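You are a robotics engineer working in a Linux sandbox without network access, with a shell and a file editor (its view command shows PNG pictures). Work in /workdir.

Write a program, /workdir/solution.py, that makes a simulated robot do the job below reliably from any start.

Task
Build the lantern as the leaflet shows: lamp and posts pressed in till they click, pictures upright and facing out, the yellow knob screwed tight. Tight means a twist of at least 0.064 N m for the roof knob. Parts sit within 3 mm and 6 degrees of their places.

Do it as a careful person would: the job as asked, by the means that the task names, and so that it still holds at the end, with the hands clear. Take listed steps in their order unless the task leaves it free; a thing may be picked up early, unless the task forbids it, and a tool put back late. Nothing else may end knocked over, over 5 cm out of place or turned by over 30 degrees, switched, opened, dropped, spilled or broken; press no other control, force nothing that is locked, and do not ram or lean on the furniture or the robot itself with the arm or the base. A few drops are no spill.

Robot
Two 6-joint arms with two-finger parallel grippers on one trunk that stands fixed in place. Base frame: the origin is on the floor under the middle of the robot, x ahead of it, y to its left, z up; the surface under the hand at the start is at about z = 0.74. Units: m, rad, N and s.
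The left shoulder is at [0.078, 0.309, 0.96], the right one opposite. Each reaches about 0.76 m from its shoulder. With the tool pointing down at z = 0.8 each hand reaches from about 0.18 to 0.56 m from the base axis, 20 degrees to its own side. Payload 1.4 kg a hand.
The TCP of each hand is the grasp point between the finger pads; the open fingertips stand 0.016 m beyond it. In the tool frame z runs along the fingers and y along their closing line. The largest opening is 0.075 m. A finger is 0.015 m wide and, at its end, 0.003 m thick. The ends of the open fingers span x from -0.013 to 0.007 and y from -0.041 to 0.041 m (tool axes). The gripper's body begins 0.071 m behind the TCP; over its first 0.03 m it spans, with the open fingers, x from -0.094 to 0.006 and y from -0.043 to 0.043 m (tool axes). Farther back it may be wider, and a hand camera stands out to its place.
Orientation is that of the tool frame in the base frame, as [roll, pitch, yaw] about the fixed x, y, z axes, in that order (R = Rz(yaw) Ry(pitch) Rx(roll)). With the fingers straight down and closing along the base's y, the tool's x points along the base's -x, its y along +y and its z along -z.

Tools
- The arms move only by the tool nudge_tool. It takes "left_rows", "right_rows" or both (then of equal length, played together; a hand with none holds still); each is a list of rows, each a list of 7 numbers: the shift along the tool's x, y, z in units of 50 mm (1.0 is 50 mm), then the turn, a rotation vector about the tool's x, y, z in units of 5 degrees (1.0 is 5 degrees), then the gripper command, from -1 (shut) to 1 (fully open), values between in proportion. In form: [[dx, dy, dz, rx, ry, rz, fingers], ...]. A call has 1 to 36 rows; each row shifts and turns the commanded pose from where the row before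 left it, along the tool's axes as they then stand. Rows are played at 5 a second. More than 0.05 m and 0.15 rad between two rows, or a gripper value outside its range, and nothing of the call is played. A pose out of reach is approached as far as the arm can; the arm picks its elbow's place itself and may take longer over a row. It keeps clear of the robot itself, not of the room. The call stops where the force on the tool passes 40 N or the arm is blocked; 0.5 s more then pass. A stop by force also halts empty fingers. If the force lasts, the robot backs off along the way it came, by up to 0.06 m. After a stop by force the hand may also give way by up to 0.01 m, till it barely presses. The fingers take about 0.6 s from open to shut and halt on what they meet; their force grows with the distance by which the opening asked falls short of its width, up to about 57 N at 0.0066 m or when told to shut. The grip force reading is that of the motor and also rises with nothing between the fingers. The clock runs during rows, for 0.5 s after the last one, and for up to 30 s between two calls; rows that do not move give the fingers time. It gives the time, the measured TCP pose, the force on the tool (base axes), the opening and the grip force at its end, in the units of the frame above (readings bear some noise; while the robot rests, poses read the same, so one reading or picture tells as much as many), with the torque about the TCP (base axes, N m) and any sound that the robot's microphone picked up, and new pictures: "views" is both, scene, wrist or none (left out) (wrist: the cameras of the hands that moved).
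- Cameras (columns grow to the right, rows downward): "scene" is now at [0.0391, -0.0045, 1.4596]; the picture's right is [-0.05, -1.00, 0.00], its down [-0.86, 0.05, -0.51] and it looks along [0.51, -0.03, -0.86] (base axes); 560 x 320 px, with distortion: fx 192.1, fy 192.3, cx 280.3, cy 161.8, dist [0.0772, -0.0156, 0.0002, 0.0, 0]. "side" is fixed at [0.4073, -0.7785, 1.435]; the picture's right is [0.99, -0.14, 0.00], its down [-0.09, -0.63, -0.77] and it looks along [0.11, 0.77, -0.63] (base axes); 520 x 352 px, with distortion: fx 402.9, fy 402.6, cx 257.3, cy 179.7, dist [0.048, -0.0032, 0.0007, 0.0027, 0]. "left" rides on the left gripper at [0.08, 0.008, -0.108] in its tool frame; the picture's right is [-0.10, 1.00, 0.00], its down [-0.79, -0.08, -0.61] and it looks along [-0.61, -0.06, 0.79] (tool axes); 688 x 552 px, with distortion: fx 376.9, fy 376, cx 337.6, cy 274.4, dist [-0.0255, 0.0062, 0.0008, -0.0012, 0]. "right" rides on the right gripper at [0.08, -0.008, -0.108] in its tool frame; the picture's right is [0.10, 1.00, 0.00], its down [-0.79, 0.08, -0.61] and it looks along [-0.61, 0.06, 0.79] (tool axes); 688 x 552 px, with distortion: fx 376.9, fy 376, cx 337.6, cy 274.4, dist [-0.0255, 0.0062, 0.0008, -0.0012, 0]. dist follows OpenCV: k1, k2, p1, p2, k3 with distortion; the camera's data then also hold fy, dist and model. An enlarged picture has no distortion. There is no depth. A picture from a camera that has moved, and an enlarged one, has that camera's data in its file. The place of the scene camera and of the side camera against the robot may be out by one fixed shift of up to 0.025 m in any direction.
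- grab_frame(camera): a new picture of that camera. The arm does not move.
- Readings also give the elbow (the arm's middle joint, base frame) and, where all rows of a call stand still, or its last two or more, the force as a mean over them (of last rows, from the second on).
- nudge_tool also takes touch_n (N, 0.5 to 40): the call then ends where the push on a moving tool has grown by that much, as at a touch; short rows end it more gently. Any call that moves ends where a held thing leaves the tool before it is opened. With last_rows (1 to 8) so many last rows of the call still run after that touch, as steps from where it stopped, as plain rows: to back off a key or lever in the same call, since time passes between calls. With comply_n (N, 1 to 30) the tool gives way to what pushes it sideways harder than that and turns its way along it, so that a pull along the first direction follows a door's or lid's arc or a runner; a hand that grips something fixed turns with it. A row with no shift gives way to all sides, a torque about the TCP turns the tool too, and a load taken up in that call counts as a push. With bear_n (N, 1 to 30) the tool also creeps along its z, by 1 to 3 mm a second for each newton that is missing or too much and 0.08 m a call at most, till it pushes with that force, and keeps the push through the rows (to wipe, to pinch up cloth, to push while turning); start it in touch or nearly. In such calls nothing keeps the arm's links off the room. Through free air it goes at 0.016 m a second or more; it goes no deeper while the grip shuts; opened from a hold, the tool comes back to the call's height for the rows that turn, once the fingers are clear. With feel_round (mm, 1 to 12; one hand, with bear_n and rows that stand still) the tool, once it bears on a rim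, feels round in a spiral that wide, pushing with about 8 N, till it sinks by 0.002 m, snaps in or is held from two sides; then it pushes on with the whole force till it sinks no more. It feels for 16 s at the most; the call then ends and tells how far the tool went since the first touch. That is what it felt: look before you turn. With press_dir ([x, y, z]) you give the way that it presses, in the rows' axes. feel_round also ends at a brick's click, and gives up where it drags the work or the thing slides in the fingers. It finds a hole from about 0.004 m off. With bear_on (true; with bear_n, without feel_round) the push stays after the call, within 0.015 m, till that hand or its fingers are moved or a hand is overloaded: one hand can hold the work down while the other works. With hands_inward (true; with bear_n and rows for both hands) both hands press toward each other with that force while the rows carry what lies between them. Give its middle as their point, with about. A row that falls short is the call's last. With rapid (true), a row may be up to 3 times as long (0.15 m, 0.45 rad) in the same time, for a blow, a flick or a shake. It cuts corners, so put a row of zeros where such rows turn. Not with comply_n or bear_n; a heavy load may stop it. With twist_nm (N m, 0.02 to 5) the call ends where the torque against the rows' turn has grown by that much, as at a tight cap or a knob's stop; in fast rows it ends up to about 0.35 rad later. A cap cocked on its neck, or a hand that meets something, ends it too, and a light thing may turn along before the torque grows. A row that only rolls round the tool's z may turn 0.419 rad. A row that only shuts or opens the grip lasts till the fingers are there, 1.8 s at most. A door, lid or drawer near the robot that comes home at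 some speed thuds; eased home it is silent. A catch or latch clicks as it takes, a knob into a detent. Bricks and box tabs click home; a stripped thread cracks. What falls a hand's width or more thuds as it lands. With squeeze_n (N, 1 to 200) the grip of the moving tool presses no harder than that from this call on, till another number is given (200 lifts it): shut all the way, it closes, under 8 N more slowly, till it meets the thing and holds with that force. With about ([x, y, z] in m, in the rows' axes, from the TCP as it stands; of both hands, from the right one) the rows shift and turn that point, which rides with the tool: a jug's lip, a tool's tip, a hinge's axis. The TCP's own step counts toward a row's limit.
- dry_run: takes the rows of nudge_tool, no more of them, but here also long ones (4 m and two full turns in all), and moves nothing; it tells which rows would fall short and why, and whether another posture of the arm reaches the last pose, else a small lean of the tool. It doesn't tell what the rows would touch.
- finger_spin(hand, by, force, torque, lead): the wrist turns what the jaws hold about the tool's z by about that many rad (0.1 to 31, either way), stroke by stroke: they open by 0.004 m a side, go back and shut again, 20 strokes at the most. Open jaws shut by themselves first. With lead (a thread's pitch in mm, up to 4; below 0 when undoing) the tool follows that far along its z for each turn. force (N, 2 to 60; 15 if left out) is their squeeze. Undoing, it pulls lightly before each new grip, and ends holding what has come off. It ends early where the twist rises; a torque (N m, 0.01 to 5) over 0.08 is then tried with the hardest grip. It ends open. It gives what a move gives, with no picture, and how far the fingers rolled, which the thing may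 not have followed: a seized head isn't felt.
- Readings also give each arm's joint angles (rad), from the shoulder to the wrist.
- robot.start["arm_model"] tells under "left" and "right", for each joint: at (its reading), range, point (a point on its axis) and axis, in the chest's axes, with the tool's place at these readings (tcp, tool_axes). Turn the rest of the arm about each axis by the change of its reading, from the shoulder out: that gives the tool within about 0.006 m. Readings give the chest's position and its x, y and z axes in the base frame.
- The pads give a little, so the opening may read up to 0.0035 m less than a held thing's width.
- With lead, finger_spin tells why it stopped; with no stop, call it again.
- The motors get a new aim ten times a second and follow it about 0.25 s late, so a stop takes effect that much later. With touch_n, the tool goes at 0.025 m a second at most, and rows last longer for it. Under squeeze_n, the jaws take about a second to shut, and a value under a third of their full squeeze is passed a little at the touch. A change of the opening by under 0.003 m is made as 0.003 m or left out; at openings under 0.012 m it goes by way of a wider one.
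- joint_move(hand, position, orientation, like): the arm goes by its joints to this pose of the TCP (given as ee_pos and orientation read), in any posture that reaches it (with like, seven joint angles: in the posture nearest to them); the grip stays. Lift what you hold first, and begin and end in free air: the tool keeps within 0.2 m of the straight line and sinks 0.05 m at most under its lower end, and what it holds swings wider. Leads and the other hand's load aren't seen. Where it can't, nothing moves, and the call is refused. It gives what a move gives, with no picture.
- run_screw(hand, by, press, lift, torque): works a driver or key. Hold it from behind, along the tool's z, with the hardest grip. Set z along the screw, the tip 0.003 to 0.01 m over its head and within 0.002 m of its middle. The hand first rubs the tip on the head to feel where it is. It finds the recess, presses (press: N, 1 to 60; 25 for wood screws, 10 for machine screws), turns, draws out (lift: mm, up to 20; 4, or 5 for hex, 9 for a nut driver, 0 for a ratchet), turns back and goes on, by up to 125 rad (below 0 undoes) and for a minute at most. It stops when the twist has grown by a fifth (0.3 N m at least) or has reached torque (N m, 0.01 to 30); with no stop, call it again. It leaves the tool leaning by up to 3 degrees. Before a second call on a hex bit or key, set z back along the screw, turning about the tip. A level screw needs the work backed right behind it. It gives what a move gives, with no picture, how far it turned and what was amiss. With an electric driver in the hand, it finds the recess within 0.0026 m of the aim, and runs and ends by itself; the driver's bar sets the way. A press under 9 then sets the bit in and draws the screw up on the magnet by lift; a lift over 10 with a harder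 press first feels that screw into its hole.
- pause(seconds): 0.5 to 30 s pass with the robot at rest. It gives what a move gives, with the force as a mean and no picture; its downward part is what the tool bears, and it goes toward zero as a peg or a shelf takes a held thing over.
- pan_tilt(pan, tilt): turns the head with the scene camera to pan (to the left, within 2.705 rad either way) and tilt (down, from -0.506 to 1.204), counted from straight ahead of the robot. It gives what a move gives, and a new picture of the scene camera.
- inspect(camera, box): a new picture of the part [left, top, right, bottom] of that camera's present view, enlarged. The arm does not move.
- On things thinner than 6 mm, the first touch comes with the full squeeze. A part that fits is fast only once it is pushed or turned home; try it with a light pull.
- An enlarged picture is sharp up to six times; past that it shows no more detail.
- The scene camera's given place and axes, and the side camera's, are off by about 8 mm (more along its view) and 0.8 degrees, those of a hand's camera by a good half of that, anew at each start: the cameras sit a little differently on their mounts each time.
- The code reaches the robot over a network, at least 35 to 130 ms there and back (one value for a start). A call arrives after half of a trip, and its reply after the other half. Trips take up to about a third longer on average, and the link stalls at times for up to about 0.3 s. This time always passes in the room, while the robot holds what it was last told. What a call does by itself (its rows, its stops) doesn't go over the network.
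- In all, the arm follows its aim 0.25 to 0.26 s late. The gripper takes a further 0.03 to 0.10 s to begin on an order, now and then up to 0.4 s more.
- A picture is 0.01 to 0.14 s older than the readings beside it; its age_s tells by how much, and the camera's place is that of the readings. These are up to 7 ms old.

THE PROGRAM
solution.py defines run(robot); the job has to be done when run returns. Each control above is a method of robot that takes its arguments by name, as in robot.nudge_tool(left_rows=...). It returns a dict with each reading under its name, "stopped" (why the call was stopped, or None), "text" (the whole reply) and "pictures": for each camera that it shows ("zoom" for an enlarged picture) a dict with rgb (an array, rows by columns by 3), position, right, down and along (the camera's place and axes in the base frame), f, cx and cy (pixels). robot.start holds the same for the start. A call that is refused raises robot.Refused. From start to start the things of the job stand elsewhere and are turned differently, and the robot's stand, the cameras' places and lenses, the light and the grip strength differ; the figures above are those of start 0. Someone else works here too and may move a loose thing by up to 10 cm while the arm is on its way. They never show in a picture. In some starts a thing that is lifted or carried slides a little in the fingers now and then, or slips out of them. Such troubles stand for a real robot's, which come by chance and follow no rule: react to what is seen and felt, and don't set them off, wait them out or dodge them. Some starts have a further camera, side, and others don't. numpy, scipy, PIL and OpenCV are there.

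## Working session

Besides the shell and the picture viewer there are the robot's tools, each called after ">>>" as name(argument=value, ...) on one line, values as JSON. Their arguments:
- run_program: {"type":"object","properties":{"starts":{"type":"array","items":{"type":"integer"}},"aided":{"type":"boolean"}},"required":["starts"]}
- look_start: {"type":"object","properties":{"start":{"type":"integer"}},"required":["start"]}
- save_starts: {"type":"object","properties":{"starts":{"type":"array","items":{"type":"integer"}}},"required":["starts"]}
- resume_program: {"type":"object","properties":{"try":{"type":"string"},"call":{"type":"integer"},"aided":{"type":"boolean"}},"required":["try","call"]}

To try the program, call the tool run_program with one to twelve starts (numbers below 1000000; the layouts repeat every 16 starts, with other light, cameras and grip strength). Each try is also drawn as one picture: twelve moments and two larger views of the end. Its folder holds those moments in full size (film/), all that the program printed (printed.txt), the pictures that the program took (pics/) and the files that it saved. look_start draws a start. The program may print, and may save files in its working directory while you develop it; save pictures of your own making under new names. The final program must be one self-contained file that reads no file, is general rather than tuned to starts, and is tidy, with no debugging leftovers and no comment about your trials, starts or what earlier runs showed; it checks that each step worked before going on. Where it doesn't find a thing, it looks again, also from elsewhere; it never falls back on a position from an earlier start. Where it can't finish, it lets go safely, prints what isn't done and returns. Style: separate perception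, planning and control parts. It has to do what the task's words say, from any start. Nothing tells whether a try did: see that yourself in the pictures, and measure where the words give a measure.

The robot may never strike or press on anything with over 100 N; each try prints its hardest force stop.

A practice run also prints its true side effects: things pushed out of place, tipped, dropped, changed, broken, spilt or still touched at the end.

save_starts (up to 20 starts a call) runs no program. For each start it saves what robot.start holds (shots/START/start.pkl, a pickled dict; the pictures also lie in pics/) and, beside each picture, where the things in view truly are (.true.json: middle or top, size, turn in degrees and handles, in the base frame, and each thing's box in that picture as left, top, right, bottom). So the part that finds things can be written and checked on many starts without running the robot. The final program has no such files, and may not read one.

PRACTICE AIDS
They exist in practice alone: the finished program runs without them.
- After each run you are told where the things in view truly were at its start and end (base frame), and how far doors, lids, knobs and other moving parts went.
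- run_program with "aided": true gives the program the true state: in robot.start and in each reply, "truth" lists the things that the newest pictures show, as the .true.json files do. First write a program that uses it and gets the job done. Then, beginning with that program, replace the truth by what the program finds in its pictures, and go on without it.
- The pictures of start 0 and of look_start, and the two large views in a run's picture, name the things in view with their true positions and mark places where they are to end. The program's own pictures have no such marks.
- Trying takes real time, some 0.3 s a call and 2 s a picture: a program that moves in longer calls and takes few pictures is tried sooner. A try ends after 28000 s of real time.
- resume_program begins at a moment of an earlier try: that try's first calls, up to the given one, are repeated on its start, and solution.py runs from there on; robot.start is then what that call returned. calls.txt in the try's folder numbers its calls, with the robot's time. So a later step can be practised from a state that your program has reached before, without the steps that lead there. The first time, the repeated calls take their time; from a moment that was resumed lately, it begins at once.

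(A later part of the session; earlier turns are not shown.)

```bash
cd /workdir && cat src/h_arm.py src/b_shapes.py
```

```text
# ---------------------------------------------------------------- control

STIFFNESS = np.array([80, 80, 80, 9, 9, 9.0])
RUN_UP = np.array([10, 10, 10, 10, 0, 0]) * 1e-3
HINGES = np.array([0, 1, 1, 1, 0, 0])
GRAIN = np.repeat([1e-4, 1e-3], 3)
WIDEST = 75


class Friction:
    """How far each joint's aim has to lead the joint: a bias, and a band that turns with its way."""

    SCATTER = np.array([1, 2, 2.5, 3, 3, 3]) * 1e-3

    def __init__(self):
        self.values = np.c_[np.zeros(6), np.array([4, 12, 6, 7, 9, 7]) * 1e-3]
        self.P = np.tile(np.diag([0.01, 0.004]) ** 2, (6, 1, 1))

    def lead(self, way):
        return self.values[:, 0] + way * self.values[:, 1]

    def learn(self, way, lead, travel):
        h = np.c_[np.ones(6), way]
        Ph = np.einsum('jab,jb->ja', self.P, h) * (way != 0)[:, None]
        gain = Ph / ((Ph * h).sum(1) + self.SCATTER ** 2)[:, None]
        self.values += gain * (lead - self.lead(way))[:, None]
        self.P -= gain[:, :, None] * Ph[:, None, :]
        self.P += np.diag([0.001 + 0.003 * min(travel / 0.3, 1), 0.0003]) ** 2 * (way != 0)[:, None, None]


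class Arm:
    """Moves one hand to true poses, leading its soft joints by what they lag."""

    def __init__(self, robot, world, hand):
        self.robot, self.world, self.hand = robot, world, hand
        self.side, self.chain = hand.side, hand.chain
        self.friction = Friction()
        self.way = np.zeros(6)
        self.grip, self.shut_width = 1.0, 0.0
        self.aim = self.part = None

    def sense(self, reply):
        """Takes in the readings; joint angles and tool pose together are finer than either."""
        q = np.delete(reply[self.side + '_joint angles'], 2)
        R = Rotation.from_euler('xyz', reply[self.side + '_orientation']).as_matrix()
        T = self.chain.forward(q)
        weight = np.repeat([4.0, 0.6], 3)
        miss = np.r_[reply[self.side + '_ee_pos'] - T[:3, 3], rotvec(R @ T[:3, :3].T)] * weight
        rows = self.chain.jacobian(q) * weight[:, None]
        q = q + np.linalg.solve(rows.T @ rows + np.eye(6), rows.T @ miss)
        self.hand.arrive(q, self.way.copy(), reply[self.side + '_width'])
        for sound in re.findall('snap|click|pop', str(reply.get('heard'))) if self.part else ():
            self.part.clicked = sound != 'pop'
            self.part.fitted &= self.part.clicked

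    def take_over(self, reply):
        """Commands the pose that the hand is in, so that later rows start from a known aim."""
        self.sense(reply)
        self.aim = self.chain.forward(self.hand.q + self.friction.lead(0))
        angles = Rotation.from_matrix(self.aim[:3, :3]).as_euler('xyz')
        with suppress(self.robot.Refused):
            self.sense(self.robot.joint_move(hand=self.side, position=self.aim[:3, 3].tolist(),
                                             orientation=angles.tolist()))

    def send(self, aims, **options):
        """Plays these commanded poses, in rows as fine as the robot takes them; returns the last reply."""
        steps = []
        for a, b in zip([self.aim] + aims, aims):
            n = int(max(norm(part) for part in (twist(inv(a) @ b) / spread(48, 8)).reshape(2, 3))) + 1
            steps += [blend(a, b, (k + 1) / n) for k in range(n)]
        for first in range(0, len(steps), 36):
            rows, aim = [], self.aim
            for step in steps[first:first + 36]:
                row = (twist(inv(aim) @ step) / GRAIN).round() * GRAIN
                rows.append((row / spread(50, 5)).tolist() + [self.grip])
                aim = aim @ untwist(row)
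            reply = self.robot.nudge_tool(**{self.side + '_rows': rows}, **options)
            self.aim = aim
            self.sense(reply)
            if reply['stopped'] or 'out of reach' in reply['text']:
                self.take_over(reply)
                raise Setback('the %s arm was stopped: %s' % (self.side, reply['stopped'] or 'out of reach'))

    def ease(self, aim):
        self.hand.bear(1)
        self.send([blend(self.aim, aim, s) for s in (0.3, 0.7, 0.93, 1)])

    def lag(self):
        aim = self.chain.inverse(self.aim)
        return self.friction.lead(self.way) if aim is None else aim - self.hand.q

    def weight(self):
        return sum(thing.kind.weight for thing in self.world.with_riders(self.hand))

    def burden(self, q, press=0.0):
        """The lead that bears the weight of what the hand carries, and presses down with a force."""
        return (self.weight() - press) * self.chain.jacobian(q)[2] / STIFFNESS

    def lead(self, q, moving, press=0.0):
        aim = q + self.friction.lead(self.way * moving) + self.burden(q, press)
        return self.chain.forward(np.clip(aim, self.chain.range[:, 0] + 0.01, self.chain.range[:, 1] - 0.01))

    def glide(self, postures, free=True, press=0.0, **options):
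        """Moves through these postures, one for each row; in free air it learns the lag."""
        last = self.hand.q
        travel = abs(np.array(postures) - last).max(0)
        aims = []
        for q in postures:
            self.way = np.clip(self.way + (q - last) / 0.002, -1, 1)
            aims.append(self.lead(q, travel > 0, press))
            last = q
        self.hand.bear(self.weight() / 6 if free else 1)
        self.send(aims + aims[-1:], **options)
        if free:
            if norm(self.chain.forward(last)[:3, 3] - self.chain.forward(self.hand.q)[:3, 3]) > 0.04:
                self.relax()
                raise Setback('the %s arm met something' % self.side)
            self.friction.learn(self.way * (travel > 0), self.lag() - self.burden(last), travel.max())

    def follow(self, *legs, pace=1.0, free=True):
        """Moves through each leg's postures, easing in and out."""
        postures = [self.hand.q]
        for leg in legs:
            path = np.vstack([np.linspace(a, b, 6) for a, b in zip(postures[-1:] + leg, leg)])
            tools = [self.chain.forward(q) for q in path]
            steps = np.array([twist(inv(a) @ b) / spread(30, 6) for a, b in zip(tools, tools[1:])])
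            run = np.r_[0, np.linalg.norm(steps.reshape(-1, 2, 3), axis=2).max(1).cumsum()] / pace
            postures += [np.array([np.interp(run[-1] * s * s * (3 - 2 * s), run, joint) for joint in path.T])
                         for s in np.linspace(0, 1, int(1.4 * run[-1]) + 4)[1:]]
        self.glide(postures[1:], free)

    def posture(self, T):
        q = self.hand.inverse(T)
        if q is None or self.chain.room(q) < -0.01:
            raise Setback('out of the %s arm\'s reach' % self.side)
        return q

    def straight(self, start, goal):
        n = int(distance_between(start, goal) / 0.008) + 1
        return [self.posture(blend(start, goal, (k + 1) / n)) for k in range(n)]

    def line(self, T, **how):
        self.follow(self.straight(self.hand.T, T), **how)

    def rise(self, height):
        """Goes straight up, as far as the arm allows."""
        space = Space(self.world, self.hand)
        while height > 5 * MM and space.room(self.hand.inverse(raised(self.hand.T, height))) < 0:
            height -= 3 * MM
        self.line(raised(self.hand.T, height), pace=0.4)

    def load(self):
        """Points on whatever the hand carries, in its frame."""
        back = inv(self.hand.T)
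        return np.vstack([np.zeros((0, 3))] + [apply(back @ thing.T, thing.kind.skin)
                                               for thing in self.world.with_riders(self.hand)])

    def travel(self, q, margin=15 * MM):
        space = Space(self.world, self.hand, self.world.with_riders(self.hand))
        self.follow(space.route(self.hand.q, q, self.hand.width / MM, self.load(), margin))

    def upward(self, T):
        """How the joints turn for each metre that the tool rises from T."""
        return (self.posture(T) - self.posture(raised(T, -MM))) / MM * HINGES

    def settle(self, T, tolerance, point=PAD, tries=6):
        """Comes down to T until this point of the tool stands true: always alike, so that friction repeats."""
        up = self.upward(T) * 10 * MM
        up = np.copysign(np.maximum(abs(up), RUN_UP), up + 0.0)
        weight = np.repeat([1.0, 0.02], 3)
        for attempt in range(tries):
            here = self.hand.T
            miss = np.r_[apply(T, point) - apply(here, point), rotvec(T @ inv(here))]
            askew = attempt < 3 and norm(miss[3:] * (1, 1, 1.4)) > 0.8 * DEG + 10 * tolerance
            if askew or norm(miss[:2]) > 5 * MM or abs(miss[2]) > 15 * MM:
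                goal = self.posture(T)
            elif norm(miss[:3] * (1, 1, 0.4)) > tolerance:
                rows = self.hand.jacobian(point) * weight[:, None] * (RUN_UP > 0)
                goal = self.hand.q + np.linalg.lstsq(rows, miss * weight, rcond=None)[0] * (RUN_UP > 0)
            else:
                return
            self.glide([(self.hand.q + goal + up) / 2] + [goal + up * s * s for s in np.linspace(1, 0, 11)])

    def sink(self, depth):
        """Goes on down slowly from where it settled."""
        aim, step = self.hand.q + self.lag(), self.upward(self.hand.T)
        self.hand.bear(1)
        self.send([self.chain.forward(aim - step * s) for s in np.linspace(0, depth, int(abs(depth) / MM) + 3)[1:]])

    def push(self, force, point):
        """Presses down at a point of the tool, whatever the joints' friction takes."""
        self.ease(self.lead(self.hand.q - force * self.hand.jacobian(point)[2] / STIFFNESS, HINGES))

    def wiggle(self, T, point):
        """Bears down while a point of the tool circles and rocks about its place at T."""
        pivot = pose(apply(T, point))
        sways = [spread(3, 4) * np.sin(a / 4) * (np.cos(a), np.sin(a), 0, 0, 0, np.sin(1.5 * a))
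                 for a in np.linspace(0, 4 * np.pi, 33)]
        self.glide([self.posture(pivot @ untwist(sway) @ inv(pivot) @ T) for sway in sways], free=False, press=5.0)

    def turn(self, tools):
        """Turns a screw cap through these tool poses, bearing on it; tells whether it began to resist."""
        try:
            self.glide([self.posture(T) for T in tools], free=False, press=3.0, twist_nm=0.15)
        except Setback as stop:
            if 'torque' not in str(stop):
                raise
            return True
        return False

    def wring(self, torque):
        """Bears down and twists clockwise about the fingers' middle; tells how much of the torque is resisted."""
        rate = np.linalg.solve(self.hand.jacobian(np.zeros(3)), np.r_[0, 0, 0, -EZ])
        self.way = np.sign(rate) * (abs(rate) > 0.02)
        self.ease(self.lead(self.hand.q + rate * torque / (STIFFNESS @ rate ** 2), 1, press=8.0))
        return rate @ (STIFFNESS * (self.lag() - self.friction.lead(self.way) - self.burden(self.hand.q, 8.0)))

    def relax(self):
        """Stops pressing on anything."""
        self.ease(self.chain.forward(self.hand.q + self.friction.lead(0)))

    def open(self, mm):
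        grip = 2 * min(mm, WIDEST) / WIDEST - 1
        if grip != self.grip:
            self.grip = grip
            self.send([self.aim] * 2)

    def close(self, *forces):
        """Shuts with each of these forces in turn; tells the opening in mm."""
        self.grip = -1.0
        for force in forces:
            self.send([self.aim] * 2, squeeze_n=force)
        self.shut_width = self.hand.width
        return self.hand.width / MM

    def holds(self):
        return self.grip == -1 and self.hand.width > 0.55 * self.shut_width

    def withdraw(self):
        """Parks without knowing the room: in and up first, then round to the side."""
        bearing = np.arctan2(*(self.hand.T[:3, 3] - self.chain.foot)[1::-1])
        self.follow([self.posture(parking(self.hand, bearing))], [self.posture(parking(self.hand))])

    def parked(self):
        return distance_between(self.hand.T, parking(self.hand)) < 0.04

    def park(self):
        if not self.parked():
            self.travel(self.posture(parking(self.hand)))


# ---------------------------------------------------------------- shapes

def block(x, y, z):
    """Corners of a box in mm; a single number is a width about zero."""
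    spans = [(-v / 2, v / 2) if np.isscalar(v) else v for v in (x, y, z)]
    return [(a, b, c) for a in spans[0] for b in spans[1] for c in spans[2]]


def rounded(corners, radius):
    """Points of a box with rounded edges."""
    signs = np.sign(corners - np.mean(corners, axis=0))
    return np.vstack([corners + signs * radius * (unit(way) - 1) for way in product((0, 1), repeat=3) if any(way)])


def lathe(profile, sides=48):
    """Points of a turned body in mm, from (radius, height) pairs."""
    angles = np.arange(sides) * 2 * np.pi / sides
    return [(r * np.cos(a), r * np.sin(a), z) for r, z in profile for a in angles]


class Solid:
    """A convex body of one paint, with its faces and edges."""

    def __init__(self, corners_mm, paint=None):
        self.corners = np.array(corners_mm, float) * MM
        self.paint = paint
        hull = ConvexHull(self.corners)
        self.planes = np.unique(hull.equations.round(7), axis=0)
        self.triangles = self.corners[hull.simplices]
        self.middle = self.corners.mean(0)
        self.radius = np.linalg.norm(self.corners - self.middle, axis=1).max()
        self.edges = []
        normals = hull.equations[:, :3]
        for i, others in enumerate(hull.neighbors):
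            for k, j in enumerate(others):
                if i < j and normals[i] @ normals[j] < 1 - 1e-7:
                    a, b = self.corners[np.delete(hull.simplices[i], k)]
                    self.edges.append((a, b, normals[i], normals[j]))

    def distance(self, points):
        """Signed distance to the nearest face's plane: below zero inside."""
        return (points @ self.planes[:, :3].T + self.planes[:, 3]).max(-1)

    def hides(self, eye, points, grow):
        """Which of the points lie behind this body as seen from the eye."""
        a = self.planes[:, :3] @ eye + self.planes[:, 3] - grow
        b = points @ self.planes[:, :3].T + self.planes[:, 3] - grow
        t = a / np.where(abs(a - b) < 1e-12, 1e-12, a - b)
        enter = np.where(a > 0, np.where(b > 0, 2.0, t), 0.0).max(1)
        leave = np.where((a <= 0) & (b > 0), t, 1.0).min(1)
        return enter < leave


class Shape:
    """Convex bodies and square holes, with sample points along their edges."""

    def __init__(self, solids, holes=(), spacing=2 * MM, roughness=0.15 * MM, crease=55 * DEG):
        self.solids, self.roughness = solids, roughness
        self.corners = np.vstack([s.corners for s in solids])
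        self.middle = (self.corners.min(0) + self.corners.max(0)) / 2
        self.radius = np.linalg.norm(self.corners - self.middle, axis=1).max()
        edges = [e + (s.paint,) for s in solids if s.paint for e in s.edges]
        for x, y, z, width in holes:
            for n in (EX, EY, -EX, -EY):
                middle = (np.array([x, y, z]) - n * width / 2) * MM
                half = np.cross(EZ, n) * width / 2 * MM
                edges.append((middle - half, middle + half, EZ, n, 'hole'))
        samples, paints = [], []
        for a, b, n1, n2, paint in edges:
            length = norm(b - a)
            count = max(int(length / spacing), min(4, int(length / (1.3 * MM))), 1)
            if length < 2.6 * MM:
                count = 1
            for s in (np.arange(count) + 1) / (count + 1):
                samples.append((a + s * (b - a), unit(b - a), n1, n2))
                paints.append(paint)
        samples = np.array(samples).reshape(-1, 4, 3)
        self.points, self.tangents, self.first, self.second = samples.transpose(1, 0, 2)
        self.paints = np.array(paints)
        self.sharp = (self.first * self.second).sum(1) < np.cos(crease)

    def skin(self, spacing):
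        """Points spread over the surface, corners included."""
        points = [self.corners]
        for solid in self.solids:
            for triangle in solid.triangles:
                n = int(np.ptp(triangle, axis=0).max() / spacing) + 1
                points.append(np.array([(i, j, n - i - j) for i in range(n + 1) for j in range(n + 1 - i)])
                              @ triangle / n)
        points = np.vstack(points)
        first = np.unique((points / spacing).round(), axis=0, return_index=True)[1]
        return np.unique(np.vstack([self.corners, points[first]]), axis=0)

    def distance(self, points):
        return np.min([solid.distance(points) for solid in self.solids], axis=0)

    def hides(self, T, points, grow):
        """Which points (camera frame) this shape covers when it stands at T."""
        back = inv(T)
        eye, local = back[:3, 3], apply(back, points)
        hidden = np.zeros(len(points), bool)
        rays = unit(local - eye)
        for solid in self.solids:
            miss = np.linalg.norm(np.cross(rays, solid.middle - eye), axis=1)
            near = ~hidden & (miss < solid.radius + 2 * abs(grow))
            if near.any():
                hidden[near] = solid.hides(eye, local[near], grow)
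        return hidden

    def visible_edges(self, T):
        """Indices of the samples in sight at T, and which lie on the outline."""
        sight = unit(inv(T)[:3, 3] - self.points)
        a, b = (self.first * sight).sum(1), (self.second * sight).sum(1)
        hole = self.paints == 'hole'
        outline = np.where(hole, a > 0, a * b < 0)
        crease = self.sharp & (np.minimum(a, b) > 0.03)
        index = np.flatnonzero(outline | crease)
        lifted = self.points[index] + 0.05 * MM * unit(self.first + self.second)[index]
        index = index[~self.hides(T, apply(T, lifted), -0.02 * MM)]
        return index, outline[index]
```

```bash
cd /workdir && cat src/g_plan.py
```

```text
# ---------------------------------------------------------------- planning

class Setback(Exception):
    """A step went wrong in a way that may be put right by trying again."""


ROBOT_STAND = Shape([Solid(block((-150, 165), 860, (0, 900))), Solid(block((-100, 10), 100, (900, 1500)))]
                    + [Solid(block((-30, 135), y, (900, 1040))) for y in ((-375, -235), (235, 375))])
LINK_SKINS = [link.skin(45 * MM) for link in LINKS]
APPROACH = 45 * MM
HOVER = 14 * MM
SITE_RADIUS = 0.1
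STROKE_STEP = 0.095
DOWN = np.diag([-1.0, 1.0, -1.0])


def is_upright(T):
    return T[2, 2] > 0.8


class Space:
    """The room round one hand, with the other as it stands now or as it will when parked."""

    def __init__(self, world, hand, without=(), parked=False):
        self.hand, self.mishaps = hand, world.mishaps
        other = next(other for other in world.hands.values() if other is not hand)
        placed = [(thing.kind.bulk, thing.T) for thing in world.known() if thing not in without]
        placed += other.pieces(other.inverse(parking(other)) if parked else other.q)
        self.obstacles = [(shape, inv(T), apply(T, shape.middle)) for shape, T in placed + [(ROBOT_STAND, np.eye(4))]]
        self.costs = {}

    def gaps(self, points, horizon=0.06):
        """How far each point is from the table and from all things."""
        gap = np.minimum(points[:, 2] - TABLE, horizon)
        for shape, back, middle in self.obstacles:
            near = ((points - middle) ** 2).sum(1) < (shape.radius + horizon) ** 2
            if near.any():
                gap[near] = np.minimum(gap[near], shape.distance(apply(back, points[near])))
        return gap

    def slack(self, q, opening, load=np.zeros((0, 3)), margin=2 * MM):
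        """The arm's clearance as a share of what it needs, which grows away from the fingertips."""
        T, links = self.hand.limbs(q)
        skin = hand_skin(round(opening))
        arm = np.vstack([apply(link, points) for link, points in zip(links[1:], LINK_SKINS[1:])])
        need = margin + np.r_[0.045 * np.linalg.norm(skin - FINGER_END.mean(0), axis=1), np.zeros(len(load)),
                              np.full(len(arm), 12 * MM)]
        return float((self.gaps(np.vstack([apply(T, skin), apply(T, load), arm])) / need).min())

    def room(self, q):
        chain = self.hand.chain
        return -1.0 if q is None else min(chain.room(q), chain.room(q + self.hand.errors[0]) + 0.02)

    def cost(self, T, opening, rise):
        """How awkward it is to work at T and to come down to it from that high; infinite if it can't be done."""
        key = T.tobytes(), opening, rise
        if key not in self.costs:
            postures = [self.hand.inverse(T), self.hand.inverse(raised(T, rise))]
            room = min(map(self.room, postures))
            slack = min(self.slack(q, opening) for q in postures) if room > 0.04 else 0
            failures = sum(norm((T - old)[:3, 3]) < 0.12 and norm(rotvec(inv(old) @ T)) < 0.2 for old in self.mishaps)
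            self.costs[key] = 0.1 / room + 1 / slack ** 3 + 0.3 * failures ** 2 if slack > 0.95 else np.inf
        return self.costs[key]

    def lifted(self, q, height, inward=0.0):
        """A posture like q with the hand at least that high and drawn in that far."""
        chain = self.hand.chain
        p = chain.forward(q)[:3, 3]
        target = np.r_[p[:2] - inward * unit((p - chain.foot)[:2]), max(height, p[2])]
        for _ in range(8):
            miss = np.clip(target - chain.forward(q)[:3, 3], -0.05, 0.05)
            rows = chain.jacobian(q) * np.array([1, 1, 1, 0.1, 0.1, 0.1])[:, None]
            q = q + np.linalg.solve(rows.T @ rows + 1e-3 * np.eye(6), rows[:3].T @ miss)
            q = np.clip(q, chain.range[:, 0] + 0.12, chain.range[:, 1] - 0.12)
        return q

    def route(self, start, goal, opening, load, margin):
        """Postures to pass on the way from start to goal, with less than the margin only if it has to be."""
        ends = [(self.hand.forward(q), 0.8 * self.slack(q, opening, load, margin) - 0.1) for q in (start, goal)]

        def clear(a, b):
            steps = int(abs(b - a).max() / 0.04) + 2
            for s in np.random.default_rng(0).permutation(steps) + 1:
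                q = a + (b - a) * s / steps
                T = self.hand.forward(q)
                need = min([1.0] + [min(slack, 1.3 * slack) + distance_between(T, end) / 0.05 for end, slack in ends])
                if self.slack(q, opening, load, margin) < need:
                    return False
            return True

        low = min(end[2, 3] for end, _ in ends)
        ways = [[]] + [[(start, low + rise, inward), (goal, low + rise, inward)]
                       for inward in (0, 0.08, 0.16) for rise in np.arange(0.03, 0.32, 0.04)]
        ways += [[(start, low + rise, 0), (start, low + rise, 0.12), (goal, low + rise, 0.12), (goal, low + rise, 0)]
                 for rise in np.arange(0.05, 0.36, 0.05)]
        for way in ways:
            path = [start] + [self.lifted(*via) for via in way] + [goal]
            if all(clear(a, b) for a, b in zip(path, path[1:])):
                return path[1:]
        if margin < 4 * MM:
            raise Setback('no free way for the %s arm' % self.hand.side)
        return self.route(start, goal, opening, load, margin / 2)


def distance_between(A, B):
    step = twist(inv(A) @ B)
    return norm(step[:3]) + 0.1 * norm(step[3:])


@dataclass
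class Grasp:
    """A tool pose that takes a part, the part's width there and how much wider the fingers open, in mm."""
    tool: np.ndarray
    width: float
    cost: float
    gape: float = 14


def tilted(closing, down, tilt):
    """Tool axes for a closing line; below zero tilt the camera's side is down."""
    z = rot(closing * tilt * DEG) @ down
    return np.array([cross(closing, z), closing, z]).T


def upright_grasps(kind, T):
    axis = T[:3, 2]
    for k, tilt in product(range(kind.sides), (0,) if kind is KNOB else (-40, -30, -20, -10, 0, 10, 20)):
        R = tilted(T[:3, :3] @ rot(EZ * k * 2 * np.pi / kind.sides) @ EY, -axis, tilt)
        side = cross(axis, R[:, 1])
        aside = (8 + 0.4 * tilt) * MM * (kind is PANEL) - R @ PAD @ side * (kind is not KNOB)
        p = T[:3, 3] + axis * (kind.floor * MM - (FINGER_END @ R.T @ axis).min()) + side * aside
        yield Grasp(pose(p, R), kind.width, abs(tilt - kind.tilt) / 40)


def lying_grasps(kind, T, tilts=(-52, -47, -35, -20, 0, 15, 30, 35)):
    axis = T[:3, 2]
    across = unit(cross(EZ, axis))
    down = cross(across, axis)
    for sign, tilt in product((1, -1), tilts):
        R = tilted(sign * across, down, tilt)
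        end = FINGER_END @ R.T
        p = T[:3, 3] + axis * (kind.floor * MM - (end @ axis).min()) + down * (kind.bite * MM - (end @ down).max())
        yield Grasp(pose(p, R), kind.width, abs(tilt) / 150)
        if kind.ends:
            low, high, past = kind.ends
            R = tilted(sign * axis, down, tilt)
            p = T[:3, 3] + (axis * (low + high) / 2 + R[:, 2] * past) * MM - R @ FINGER_END.mean(0)
            yield Grasp(pose(p, R), high - low, 0.8 + abs(tilt) / 150)


def cramped_grasps(kind, T):
    """Narrow and skewed grasps, good enough to get a lying part out of a tight spot."""
    for grasp in lying_grasps(kind, T, (-45, -30, -15, -7, 0, 7, 15, 30)):
        for bank, skew in product((-12, -6, 0, 6, 12), (-12, 0, 12)):
            yield Grasp(grasp.tool @ pose(PAD) @ turn(np.array([bank, 0, skew]) * DEG) @ pose(-PAD), grasp.width,
                        grasp.cost + (abs(bank) + abs(skew)) / 30, 8 + abs(skew) / 4)


def grasps(kind, T):
    return upright_grasps(kind, T) if is_upright(T) else lying_grasps(kind, T)


def leans(kind, grasp):
    """A grasp, and for a panel also with the lean that its slot allows, which lengthens the reach."""
    return [replace(grasp, tool=grasp.tool @ turn(EX * lean * DEG), cost=grasp.cost + abs(lean) / 4)
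            for lean in ((0, -4, 4) if kind is PANEL else (0,))]


def footing(T):
    """A part's frame without the roll that it has when it lies."""
    if is_upright(T):
        return T
    across = unit(cross(EZ, T[:3, 2]))
    return pose(T[:3, 3], np.array([cross(across, T[:3, 2]), across, T[:3, 2]]).T)


def squared_up(kind, hold):
    """How a part sits in the tool once the pads have centred and aligned it."""
    closing, middle = hold[1, :3], np.zeros(3)
    if kind.ends and abs(closing[2]) > 0.7:
        middle = EZ * np.mean(kind.ends[:2]) * MM
    normal = unit(closing * (1, 1, 0) if kind.ends and not middle.any() else closing.round())
    hold = pose(PAD) @ turn(cross(hold[:3, :3] @ normal, EY)) @ pose(-PAD) @ hold
    return pose(-EY * apply(hold, middle)[1]) @ hold


def setting(kind, goal, hold):
    """The tool pose that brings a held part to its goal; the knob may be let go leaning, as it rights itself."""
    tool = goal @ inv(hold)
    if kind is KNOB and is_upright(goal):
        tilt = angle_about(tool[:3, 1], -EZ, tool[:3, 2])
        lean = np.clip(np.clip(tilt, -47 * DEG, 30 * DEG) - tilt, -14 * DEG, 14 * DEG)
        pivot = pose(goal[:3, 3])
        tool = raised(pivot @ turn(tool[:3, 1] * lean) @ inv(pivot) @ tool, abs(lean) * kind.width / 2 * MM)
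    return tool


@dataclass
class Move:
    """One hand takes a part by a grasp and brings it to a goal."""
    cost: float = np.inf
    hand: Hand = None
    grasp: Grasp = None
    goal: np.ndarray = None
    final: bool = True


def cheapest(moves):
    return min(moves, key=lambda move: move.cost, default=Move())


class Transfer:
    """Plans how to bring a part to one of its goals with a single grasp."""

    def __init__(self, spaces, kind, goals, rise=0.0):
        self.spaces, self.kind, self.goals, self.rise = spaces, kind, goals, max(rise + HOVER, 30 * MM)
        self.endings = {}

    def ending(self, space, hold, width):
        """The best goal for a part held that way."""
        tools = [(setting(self.kind, goal, hold), goal) for goal in self.goals]
        return cheapest(Move(space.cost(tool, width + 10, self.rise), space.hand, None, goal)
                        for tool, goal in tools if tool[2, 2] < -0.45)

    def direct(self, T, options=grasps):
        best = Move()
        for space, plain in product(self.spaces, options(self.kind, T)):
            hold = inv(plain.tool) @ T
            key = space, (hold.round(3) + 0.0).tobytes()
            for grasp in leans(self.kind, plain):
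                if key in self.endings and self.endings[key].cost + grasp.cost >= best.cost:
                    continue
                cost = grasp.cost + space.cost(grasp.tool, grasp.width + grasp.gape, APPROACH)
                if cost < best.cost:
                    if key not in self.endings:
                        self.endings[key] = self.ending(space, hold, grasp.width)
                    end = self.endings[key]
                    best = cheapest([best, replace(end, cost=end.cost + cost, grasp=grasp)])
        return best


class Planner:
    """Chooses grasps, resting places, viewpoints and the building site."""

    def __init__(self, world):
        self.world = world
        self.site = None

    def free_spots(self, load, radius, count=10):
        """Well spread, roomy spots on the table that one of the arms reaches with ease."""
        roomy = self.world.elbow_room > max(0.06, radius - 0.01)
        grid, gap = SPOTS[roomy], np.minimum(0.7 * self.world.elbow_room[roomy] + 0.8 * radius, radius + 0.08)
        for thing in self.world.known():
            if thing not in load:
                gap = np.minimum(gap, flat_distance(grid, thing))
        if self.site is not None:
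            gap = np.minimum(gap, np.linalg.norm(grid - self.site, axis=1) - SITE_RADIUS)
        reach = np.min([abs(np.linalg.norm((grid - hand.chain.foot)[:, :2], axis=1) - 0.35)
                        for hand in self.world.hands.values()], axis=0)
        merit = np.where(gap > radius + 15 * MM, gap - 0.4 * reach - 0.15 * grid[:, 1] ** 2, -np.inf)
        spots = []
        while len(spots) < count and np.isfinite(merit).any():
            spots.append(grid[merit.argmax()])
            merit[np.linalg.norm(grid - spots[-1], axis=1) < 0.075] = -np.inf
        return spots

    def resting_places(self, thing, way=None, turns=12):
        """Poses on the free table for a part that rests in the given way, or as it does now."""
        if way is None:
            way = pose([*-thing.middle[:2], -TABLE]) @ thing.T
        radius = np.linalg.norm(apply(way, thing.kind.bulk.corners)[:, :2], axis=1).max()
        return [pose(spot) @ turn(EZ * k * 2 * np.pi / turns) @ way
                for spot in self.free_spots([thing], radius) for k in range(turns)]

    def spaces(self, thing):
        return [Space(self.world, hand, self.world.with_riders(thing), True) for hand in self.world.hands.values()]

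    def first_of_two(self, thing, onward):
        """The best direct move, or the first of two with a rest on the table between them."""
        best = onward.direct(thing.T)
        if best.cost > 3 and thing.parent is None:
            stages = [(onward.direct(T).cost, T) for T in self.resting_places(thing)]
            for cost, T in sorted(stages, key=lambda stage: stage[0]):
                if cost + 1.6 >= best.cost:
                    break
                first = Transfer(onward.spaces, thing.kind, [T]).direct(thing.T)
                best = cheapest([best, replace(first, cost=first.cost + cost + 0.5, final=False)])
        return best

    def next_move(self, thing, goals, rise=0.0):
        """The first move of the best way to one of the goals."""
        spaces, kind = self.spaces(thing), thing.kind
        onward = Transfer(spaces, kind, goals, rise)
        best = self.first_of_two(thing, onward)
        if best.cost > 6 and kind is LAMP and not is_upright(thing.T):
            stages = [T for T in self.resting_places(thing, at(0, 0, LAMP.depth)) if onward.direct(T).cost < 3]
            detour = self.first_of_two(thing, Transfer(spaces, kind, stages))
            best = cheapest([best, replace(detour, cost=detour.cost + 3, final=False)])
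        if not np.isfinite(best.cost) and not is_upright(thing.T):
            anywhere = Transfer(spaces, kind, self.resting_places(thing, turns=6))
            best = replace(anywhere.direct(thing.T, cramped_grasps), final=False)
        if not np.isfinite(best.cost):
            raise Setback('no way to bring the %s to its place' % kind.name)
        return best

    def onward(self, thing, goals, rise, width):
        """The best move on for a part as it now sits in the fingers."""
        spaces = [space for space in self.spaces(thing) if space.hand is thing.parent]
        return Transfer(spaces, thing.kind, goals, rise).ending(spaces[0], thing.local, width)

    def stroke(self, hand, knob):
        """The headings through which a hand at the knob can turn it clockwise without letting go."""
        space, yaws = Space(self.world, hand), [yaw_of(hand.T)]
        for step in (STROKE_STEP, -STROKE_STEP):
            while len(yaws) < 50 and space.room(hand.inverse(on_knob(knob, yaws[-1] + step))) > 0.05:
                yaws.append(yaws[-1] + step)
            yaws.reverse()
        spare = max(len(yaws) - 35, 0)
        return yaws[::-1][spare // 2:][:35]

    def nearest_hand(self, point):
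        return min(self.world.hands.values(), key=lambda hand: norm(hand.chain.foot - point))

    def choose_site(self):
        """Where to build: near enough to the arm that lifts panels over the posts, and clear of the racks."""
        world = self.world
        grid = SPOTS[world.elbow_room > 0.065]
        to_panels, to_posts = (np.linalg.norm((grid - self.nearest_hand(rack.middle).chain.foot)[:, :2], axis=1)
                               for rack in (world.panel_rack, world.post_rack))
        cost = ((to_panels - 0.305) / 0.02) ** 2 + (np.maximum(to_posts - 0.44, 0) / 0.04) ** 2
        for thing in (world.leaflet, world.post_rack, world.panel_rack, world.stand):
            if thing.known:
                wanted = SITE_RADIUS + (0.01 if thing is world.stand else 0.04)
                cost += (np.maximum(wanted - flat_distance(grid, thing), 0) / 0.015) ** 2
        cost += (np.maximum(0.09 - world.elbow_room[world.elbow_room > 0.065], 0) / 0.015) ** 2
        self.site = grid[cost.argmin()]

    def viewpoints(self, hand, point, margin, ranges=(0.24, 0.32, 0.42)):
        """Free postures from which the hand's camera sees a point above its fingertips."""
        space, mount = Space(self.world, hand, parked=True), self.world.cameras[hand.side].local
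        bearing = np.arctan2(*(point - hand.chain.foot)[1::-1])
        postures = []
        for yaw, tilt, bank in product((-80, -40, 0, 40, 80), (5, 25, 45, 60), (-20, 0, 20)):
            R = rot(EZ * bearing) @ rot(-EY * tilt * DEG) @ rot(EX * bank * DEG) @ rot(EZ * yaw * DEG) @ DOWN
            for far in ranges:
                q = hand.inverse(pose(point - R @ apply(mount, far * unit([0, -0.36, 1])), R))
                if space.room(q) > 0.15 and space.slack(q, 75, margin=margin) > 1:
                    postures.append(q)
                    break
        return postures

    def peg_view(self, hand, part):
        """The posture from which the hand's camera best sees the underside of a lying part, if there is any."""
        mount = self.world.cameras[hand.side].local

        def cost(q):
            facing = -unit((inv(part.T) @ hand.forward(q) @ mount)[:3, 3])[2]
            return 0.05 * norm(q - hand.q) - min(facing, 0.6)

        return min(self.viewpoints(hand, part.T[:3, 3], 25 * MM, (0.2, 0.26, 0.32)), key=cost, default=None)


def on_knob(knob, yaw):
    """The tool pose that turns an upright knob about its axis."""
    return pose(apply(knob.T, EZ * (KNOB.floor * MM + FINGER_END[0, 2])), rot(EZ * (yaw + np.pi)) @ DOWN)


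def flat_distance(points, thing):
    """Distance of points from a thing's outline on the table."""
    edges = ConvexHull(apply(thing.T, thing.kind.bulk.corners)[:, :2]).equations
    return (points[..., :2] @ edges[:, :2].T + edges[:, 2]).max(-1)


def parking(hand, bearing=None):
    """The tool pose in which a hand waits: drawn in, high and swung to its own side."""
    bearing = np.sign(hand.chain.foot[1]) * 45 * DEG if bearing is None else bearing
    return pose([*hand.chain.foot[:2], 0], rot(EZ * bearing)) @ pose([0.25, 0, 1.02], rot(-EY * 15 * DEG) @ DOWN)


class Fitting:
    """A part and its seat on another: of the given seats, the one nearest to a pose."""

    def __init__(self, part, target, seats, near):
        self.part, self.target = part, target
        self.seat = min(seats, key=lambda seat: distance_between(target.T @ seat, near))
        self.entry = part.kind.depth * MM

    def tool(self, height):
        """The tool pose that holds the part this high over its seat."""
        return raised(self.target.T @ self.seat, height) @ inv(self.part.local)

    def foot(self):
        """The held part's lowest point, in the tool's frame."""
        return apply(self.part.local, self.part.kind.feet.mean(0))

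    def miss(self):
        return inv(self.target.T @ self.seat) @ self.part.T

    def height(self):
        return self.miss()[2, 3]

    def aside(self):
        """How far the part's foot is from being over its seat, at its worst corner."""
        feet = self.part.kind.feet
        return abs(apply(self.miss(), feet) - feet)[:, :2].max()

    def entered(self):
        return self.part.known and self.height() < self.entry - self.part.kind.started * MM and self.aside() < 3 * MM

    def seated(self, tolerance):
        return self.entered() and self.height() < tolerance and tilt_of(self.miss()) < 3 * DEG

    def assume(self, height, sigma):
        """Takes it that the part stands about this high in its seat."""
        self.part.put(Frame(raised(self.seat, max(height, 0))), self.target)
        self.part.loosen(sigma, self.part.T)


POST_SEATS = [quarter @ at(CORNER, CORNER, 0) @ spin for quarter in QUARTERS for spin in POST.spins]
# A panel's picture faces along its y, so outward in these seats.
PANEL_SEATS = [quarter @ at(0, CORNER, 0) for quarter in QUARTERS]
ROOF_SEATS = [spin @ at(0, 0, POST_HEIGHT - SKIRT) for spin in ROOF.spins]
KNOB_SEATS = [spin @ at(0, 0, BOSS) for spin in KNOB.spins]
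SEATS = {LAMP: LAMP.spins, POST: POST_SEATS, PANEL: PANEL_SEATS, ROOF: ROOF_SEATS, KNOB: KNOB_SEATS}


def berths(world, part):
    """The things that can take a part, each with its vacant seats: the lantern first, then the part's rack."""
    kind = part.kind
    holders = [(world.roof if kind is KNOB else world.base, SEATS[kind])] if kind in SEATS else []
    if rack := {POST: world.post_rack, PANEL: world.panel_rack}.get(kind):
        holders.append((rack, [slot @ spin for slot in rack.kind.slots for spin in kind.spins]))
    others = [other for other in world.known() if other.kind is kind and other is not part]
    return [(holder, [seat for seat in seats
                      if all(norm((other.T - holder.T @ seat)[:3, 3]) > 20 * MM for other in others)])
            for holder, seats in holders]
```

```bash
cd /workdir && cat src/e_world.py src/a_geom.py; cat exp/rf.py exp/st.py; cat build.sh
```

```text
# ---------------------------------------------------------------- perception: where everything is

UNKNOWNS = 186
SPOTS = np.array([[(x / 100, y / 100, TABLE) for y in range(-75, 76)] for x in range(12, 81)])


class Frame:
    """A pose, and how a small twist of it depends on the unknowns."""

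    def __init__(self, T, J=None):
        self.T, self.J = T, np.zeros((6, UNKNOWNS)) if J is None else J

    def __matmul__(self, other):
        other = other if isinstance(other, Frame) else Frame(other)
        return Frame(self.T @ other.T, adjoint(inv(other.T)) @ self.J + other.J)

    def inverse(self):
        return Frame(inv(self.T), -adjoint(self.T) @ self.J)


class Belief:
    """One Kalman filter over the poses of all things and the errors of the arms and cameras."""

    def __init__(self):
        self.P = np.zeros((UNKNOWNS, UNKNOWNS))
        self.owners = []

    def enrol(self, owner, sigma):
        first = self.owners[-1].index.stop if self.owners else 0
        owner.index = slice(first, first + len(sigma))
        self.owners.append(owner)
        self.loosen(owner.index, np.diag(sigma))

    def loosen(self, index, root):
        self.P[index, index] += root @ root.T

    def rewrite(self, index, J):
        """Makes some unknowns a linear function of all."""
        self.P[index] = J @ self.P
        self.P[:, index] = self.P @ J.T

    def covariance(self, frame):
        return frame.J @ self.P @ frame.J.T

    def surprise(self, H, residual, noise):
        return float(residual @ np.linalg.solve(H @ self.P @ H.T + noise, residual))

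    def update(self, H, residual, noise):
        gain = np.linalg.solve(H @ self.P @ H.T + noise, H @ self.P).T
        keep = np.eye(UNKNOWNS) - gain @ H
        self.P = keep @ self.P @ keep.T + gain @ noise @ gain.T
        for owner in self.owners:
            owner.correct(gain[owner.index] @ residual)

    def pin(self, frame, target, sigma):
        """Takes in that a frame is known to stand at the target."""
        self.update(frame.J, twist(inv(frame.T) @ target), np.diag(sigma ** 2))


class Body:
    """Something rigid that stands in the room or rides on a parent."""

    def __init__(self, belief, local, sigma, parent=None, kind=None):
        self.belief, self.local, self.parent, self.kind = belief, local, parent, kind
        self.known = self.clicked = self.fitted = False
        belief.enrol(self, sigma)

    def correct(self, step):
        self.local = self.local @ untwist(step)

    @property
    def T(self):
        return self.local if self.parent is None else self.parent.T @ self.local

    @property
    def middle(self):
        return apply(self.T, self.kind.shape.middle)

    def frame(self, seen_from=None):
        frame = Frame(self.local, np.eye(UNKNOWNS)[self.index])
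        frame = frame if self.parent is None else self.parent.frame() @ frame
        return frame if seen_from is None else seen_from.frame().inverse() @ frame

    def put(self, frame, parent=None):
        self.local, self.parent = frame.T, parent
        self.belief.rewrite(self.index, frame.J)

    def attach(self, parent):
        self.put(self.frame(parent), parent)

    def loosen(self, sigma, axes):
        """Allows that it has moved by about sigma along and about the given axes."""
        self.belief.loosen(self.index, adjoint(inv(self.T) @ axes) * sigma)

    def rides_on(self, other):
        return self.parent is other or isinstance(self.parent, Body) and self.parent.rides_on(other)

    def rest(self):
        """Takes in that it lies on the table in the nearest of its ways."""
        T = self.T
        way = min(self.kind.rests, key=lambda way: abs(tilt_of(way) - tilt_of(T)))
        on_side = tilt_of(way) > 0.2
        heading = T[:3, 2] if on_side else T[:3, 0]
        level = turn(EZ * angle_about(EZ, way[:3, 2 if on_side else 0], heading))
        pivot = apply(inv(way), way[2, 3] * EZ)
        grip = pose(pivot, rot(cross(EZ, T[:3, :3].T @ (level @ way)[:3, 2])).T @ T[:3, :3].T @ level[:3, :3])
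        target = pose([*apply(T, pivot)[:2], TABLE + way[2, 3]], level)
        sigma = spread((500, 500, 0.5), (90, 2, 90)) if on_side else spread((500, 500, 0.2), (0.15, 0.15, 90))
        self.belief.pin(self.frame() @ grip, target, sigma)


class Hand:
    """Where a hand truly is, given its motors' angles: zero errors, sag, play, a wandering rest and bend by load."""

    OFFSET = np.array([20, 25, 25, 45, 35, 45]) * 1e-3
    SAG = np.array([0, 30, 40, 80, 80, 50]) * 1e-3
    PLAY = np.array([2.5, 1, 1, 3, 4, 4]) * 1e-3
    WANDER = np.array([1, 1, 1.5, 3, 3, 3]) * 1e-3
    FLEX = np.array([3, 8, 8, 10, 8, 5]) * 1e-3

    def __init__(self, belief, side, chain):
        self.belief, self.side, self.chain = belief, side, chain
        self.foot = Body(belief, pose(chain.foot), spread(6, 1.2))
        self.errors = np.zeros((5, 6))
        belief.enrol(self, np.r_[self.OFFSET, self.SAG, self.PLAY, self.WANDER, np.zeros(6)])
        self.q, self.way, self.width, self.strain = chain.at, np.zeros(6), 0.075, 0
        self.T = self.forward(self.q)

    def correct(self, step):
        self.errors += step.reshape(5, 6)
        self.T = self.forward(self.q)

    def causes(self, q):
        T, points, axes = self.chain.links(q)
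        levers = cross(axes.T, (apply(T, (-0.044, 0, -0.1)) - points).T)[2]
        return np.array([np.ones(6), levers, self.way, np.ones(6), np.ones(6)])

    def bend(self, q):
        return (self.causes(q) * self.errors).sum(0)

    def stance(self):
        return self.foot.T @ pose(-self.chain.foot)

    def forward(self, q):
        return self.stance() @ self.chain.forward(q + self.bend(q))

    def inverse(self, T):
        """Motor angles that truly put the tool at T, or None."""
        q = self.chain.inverse(inv(self.stance()) @ T)
        return None if q is None else q - self.bend(q - self.errors[0])

    def jacobian(self, point):
        """How a point of the tool truly moves, and how the tool turns, with each joint."""
        q = self.q + self.bend(self.q)
        return np.kron(np.eye(2), self.foot.T[:3, :3]) @ self.chain.jacobian(q, apply(self.chain.forward(q), point))

    def frame(self):
        causes = self.causes(self.q)
        q = self.q + self.bend(self.q)
        T = self.chain.forward(q)
        slopes = np.kron(np.eye(2), T[:3, :3].T) @ self.chain.jacobian(q)
        J = np.zeros((6, UNKNOWNS))
        J[:, self.index] = np.tile(slopes, 5) * causes.ravel()
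        return self.foot.frame() @ Frame(pose(-self.chain.foot) @ T, J)

    def fade(self, row, keep, sigma):
        """Keeps only a share of one row of errors; the rest is unknown anew."""
        index = slice(self.index.start + 6 * row, self.index.start + 6 * row + 6)
        self.errors[row] *= keep
        self.belief.rewrite(index, (np.eye(UNKNOWNS)[index].T * keep).T)
        self.belief.loosen(index, np.diag(sigma * np.sqrt(1 - keep ** 2)))

    def bear(self, strain):
        """Allows for the arm's bend: strain runs from 0 when it is free and empty to 1 when it presses."""
        if strain != self.strain or strain == 1:
            self.fade(4, 0.7 * (strain == self.strain), self.FLEX * strain)
        self.strain = strain

    def arrive(self, q, way, width):
        travel = abs(q - self.q).max()
        change = (travel / 0.4 + 0.01) * (travel > 0.0015) + 0.15 * abs(way - self.way) ** 2
        self.fade(3, np.exp(-change), self.WANDER)
        self.q, self.way, self.width = q, way, width
        self.T = self.forward(q)

    def limbs(self, q):
        """Poses of the tool and of the arm's three long links."""
        T, points, axes = self.chain.links(q + self.errors[0] + self.errors[3])
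        along = unit(np.diff(points[1:5], axis=0))
        links = [pose(p, np.array([cross(axes[1], z), axes[1], z]).T) for p, z in zip(points[1:4], along)]
        return self.forward(q), [self.stance() @ link for link in links]

    def pieces(self, q):
        T, links = self.limbs(q)
        return [(fingers(round(self.width / MM)), T), (PALM, T), (CAMERA_MOUNT, T)] + list(zip(LINKS, links))


class World:
    """The hands, the cameras and the things of the job."""

    def __init__(self, start):
        self.belief = Belief()
        chest = pose(start['chest position'], np.array(start['chest axes']).T)
        self.hands = {side: Hand(self.belief, side, Chain(start['arm_model'][side], chest))
                      for side in ('left', 'right')}
        self.cameras = {}
        self.elbow_room = np.zeros(SPOTS.shape[:2])
        self.things, self.mishaps = [], []
        self.leaflet, self.base, self.roof, self.post_rack, self.panel_rack, self.stand, self.lamp, self.knob = map(
            self.add, (LEAFLET, BASE, ROOF, POST_RACK, PANEL_RACK, STAND, LAMP, KNOB))
        self.posts, self.panels = self.fill(self.post_rack, POST), self.fill(self.panel_rack, PANEL)

    def add(self, kind):
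        self.things.append(Body(self.belief, np.eye(4), np.zeros(6), kind=kind))
        return self.things[-1]

    def fill(self, rack, kind):
        parts = [self.add(kind) for _ in rack.kind.slots]
        for part, slot in zip(parts, rack.kind.slots):
            part.put(Frame(slot), rack)
            part.loosen(spread((0.5, 0.5, 0.3), 1), part.T)
            part.known = True
        return parts

    def known(self):
        return [thing for thing in self.things if thing.known and getattr(thing.parent, 'known', True)]

    def held_by(self, hand):
        return next((thing for thing in self.things if thing.parent is hand), None)

    def with_riders(self, carrier):
        return [thing for thing in self.known() if thing is carrier or thing.rides_on(carrier)]

    def jostle(self, mm, degrees):
        """Allows that the base has slid on the table."""
        self.base.loosen(spread((mm, mm, 0), (0, 0, degrees)), self.base.T)

    def release(self, part):
        """Notes that a part is out of the hand; returns it, or the base if that hung from it."""
        lowest = self.base if self.base.parent is part else part
        lowest.attach(None)
        if lowest is not part:
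            part.attach(lowest)
        return lowest
"""Builds the picture lantern: lamp, posts, panels, roof and knob, in the leaflet's order."""
import re
from contextlib import suppress
from dataclasses import dataclass, replace
from functools import lru_cache, partial
from itertools import product

import cv2
import numpy as np
from scipy.spatial import ConvexHull
from scipy.spatial.transform import Rotation

EX, EY, EZ = np.eye(3)
DEG = np.pi / 180
MM = 1e-3


# ---------------------------------------------------------------- geometry

def unit(v):
    v = np.asarray(v, float)
    return v / np.maximum(np.linalg.norm(v, axis=-1, keepdims=True), 1e-12)


def norm(v):
    return float(np.linalg.norm(v))


def wrap(angle, period=2 * np.pi):
    return (angle + period / 2) % period - period / 2


def rot(vector):
    return cv2.Rodrigues(np.asarray(vector, float))[0]


def rotvec(R):
    return Rotation.from_matrix(R[:3, :3]).as_rotvec()


def pose(p=(0, 0, 0), R=None):
    T = np.eye(4)
    T[:3, 3] = p
    if R is not None:
        T[:3, :3] = R[:3, :3]
    return T


def turn(vector):
    return pose(R=rot(vector))


def inv(T):
    return pose(-T[:3, :3].T @ T[:3, 3], T[:3, :3].T)


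def apply(T, points):
    return np.asarray(points, float) @ T[:3, :3].T + T[:3, 3]


def twist(T):
    """Shift and rotation vector of a pose, as six numbers."""
    return np.r_[T[:3, 3], rotvec(T)]


def untwist(x):
    return pose(x[:3], rot(x[3:]))


def raised(T, height):
    return pose(EZ * height) @ T


def adjoint(T):
    A = np.kron(np.eye(2), T[:3, :3])
    A[:3, 3:] = cross(T[:3, 3], T[:3, :3])
    return A


def spread(mm, degrees):
    """Standard deviations of a twist; each argument is one number or one for each axis."""
    return np.r_[np.ones(3) * mm * MM, np.ones(3) * degrees * DEG]


def blend(A, B, s):
    return A @ untwist(s * twist(inv(A) @ B))


def yaw_of(T):
    return float(np.arctan2(T[1, 0], T[0, 0]))


def tilt_of(T):
    return float(np.arccos(np.clip(T[2, 2], -1, 1)))
# offline re-fitting of saved fits
exec(open('/workdir/exp/lib.py').read())
def load_fit(run,n,fits=None):
    fits=fits or pickle.load(open('/workdir/runs/%s/fits.pkl'%run,'rb')); f=fits[n]
    v=View.__new__(View); v.camera=f['camera']; v.f=f['f']; v.centre=f['centre']; v.pose=f['pose']; v.blurs={}
    v.rgb=cv2.imdecode(np.fromfile('/workdir/runs/%s/s%03d.bin'%(run,f['shot']),np.uint8),1); v.size=np.array(v.rgb.shape[1::-1])
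    covers=[(eval(n),T,g) for n,T,g in f['covers']]
    kind=next((k for k in globals().values() if isinstance(k,Kind) and k.name==f['tag'].replace('find','')),None)
    return v,kind,covers,f
def refit(run,ns=None,show=False,cols=3,w=460):
    fits=pickle.load(open('/workdir/runs/%s/fits.pkl'%run,'rb')); ims=[]
    for n in ns or fits:
        if 'guess' not in fits[n] or fits[n]['tag']=='fingers': continue
        v,k,cv,f=load_fit(run,n,fits)
        fit=Eyes.fit(None,v,k.shape,f['guess'],f['cov'],cv)
        R=(v.pose@fit.pose)[:3,:3]; d=twist(inv(f['result'])@fit.pose)
        print(n,v.camera,k.name,'%.2f/%d'%(fit.share,fit.count),R@d[:3]/MM,R@d[3:]/DEG)
        ims.append(draw(v,[(fit.match,fit.pose)]))
    if show: sheet(ims,cols,w)
import glob,sys
exec(compile(''.join(open(f).read() for f in sorted(glob.glob('/workdir/src/*.py'))+['/workdir/exp/dev.py']),'sol','exec'))
def say(*a): print(*a)
def state(run,call=None):
    fs=sorted(glob.glob('/workdir/runs/%s*/state_%s.pkl'%(run,call or '*')),key=lambda f:int(f.split('_')[-1][:-4]))
    DEV['robot']=None
    class U(_U):
        def find_class(self,m,n):
            return globals()[n] if m=='<run_path>' else super().find_class(m,n)
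    return U(open(fs[-1],'rb')).load()[0]
KEEP=False
import json
from PIL import Image
def pic(f):
    d=json.load(open(f[:-3]+'json')); d['rgb']=np.array(Image.open(f).convert('RGB')); return d
#!/bin/bash
# usage: build.sh final | build.sh [LAST] [RESUME file] [extra file]
cd /workdir
if [ "$1" = final ]; then cat src/*.py > solution.py; exit; fi
cat src/*.py exp/dev.py $3 > solution.py
echo "LAST=${1:-99}; RESUME='${2:+/workdir/$2}'; KEEP=True" >> solution.py
python exp/lint.py
```

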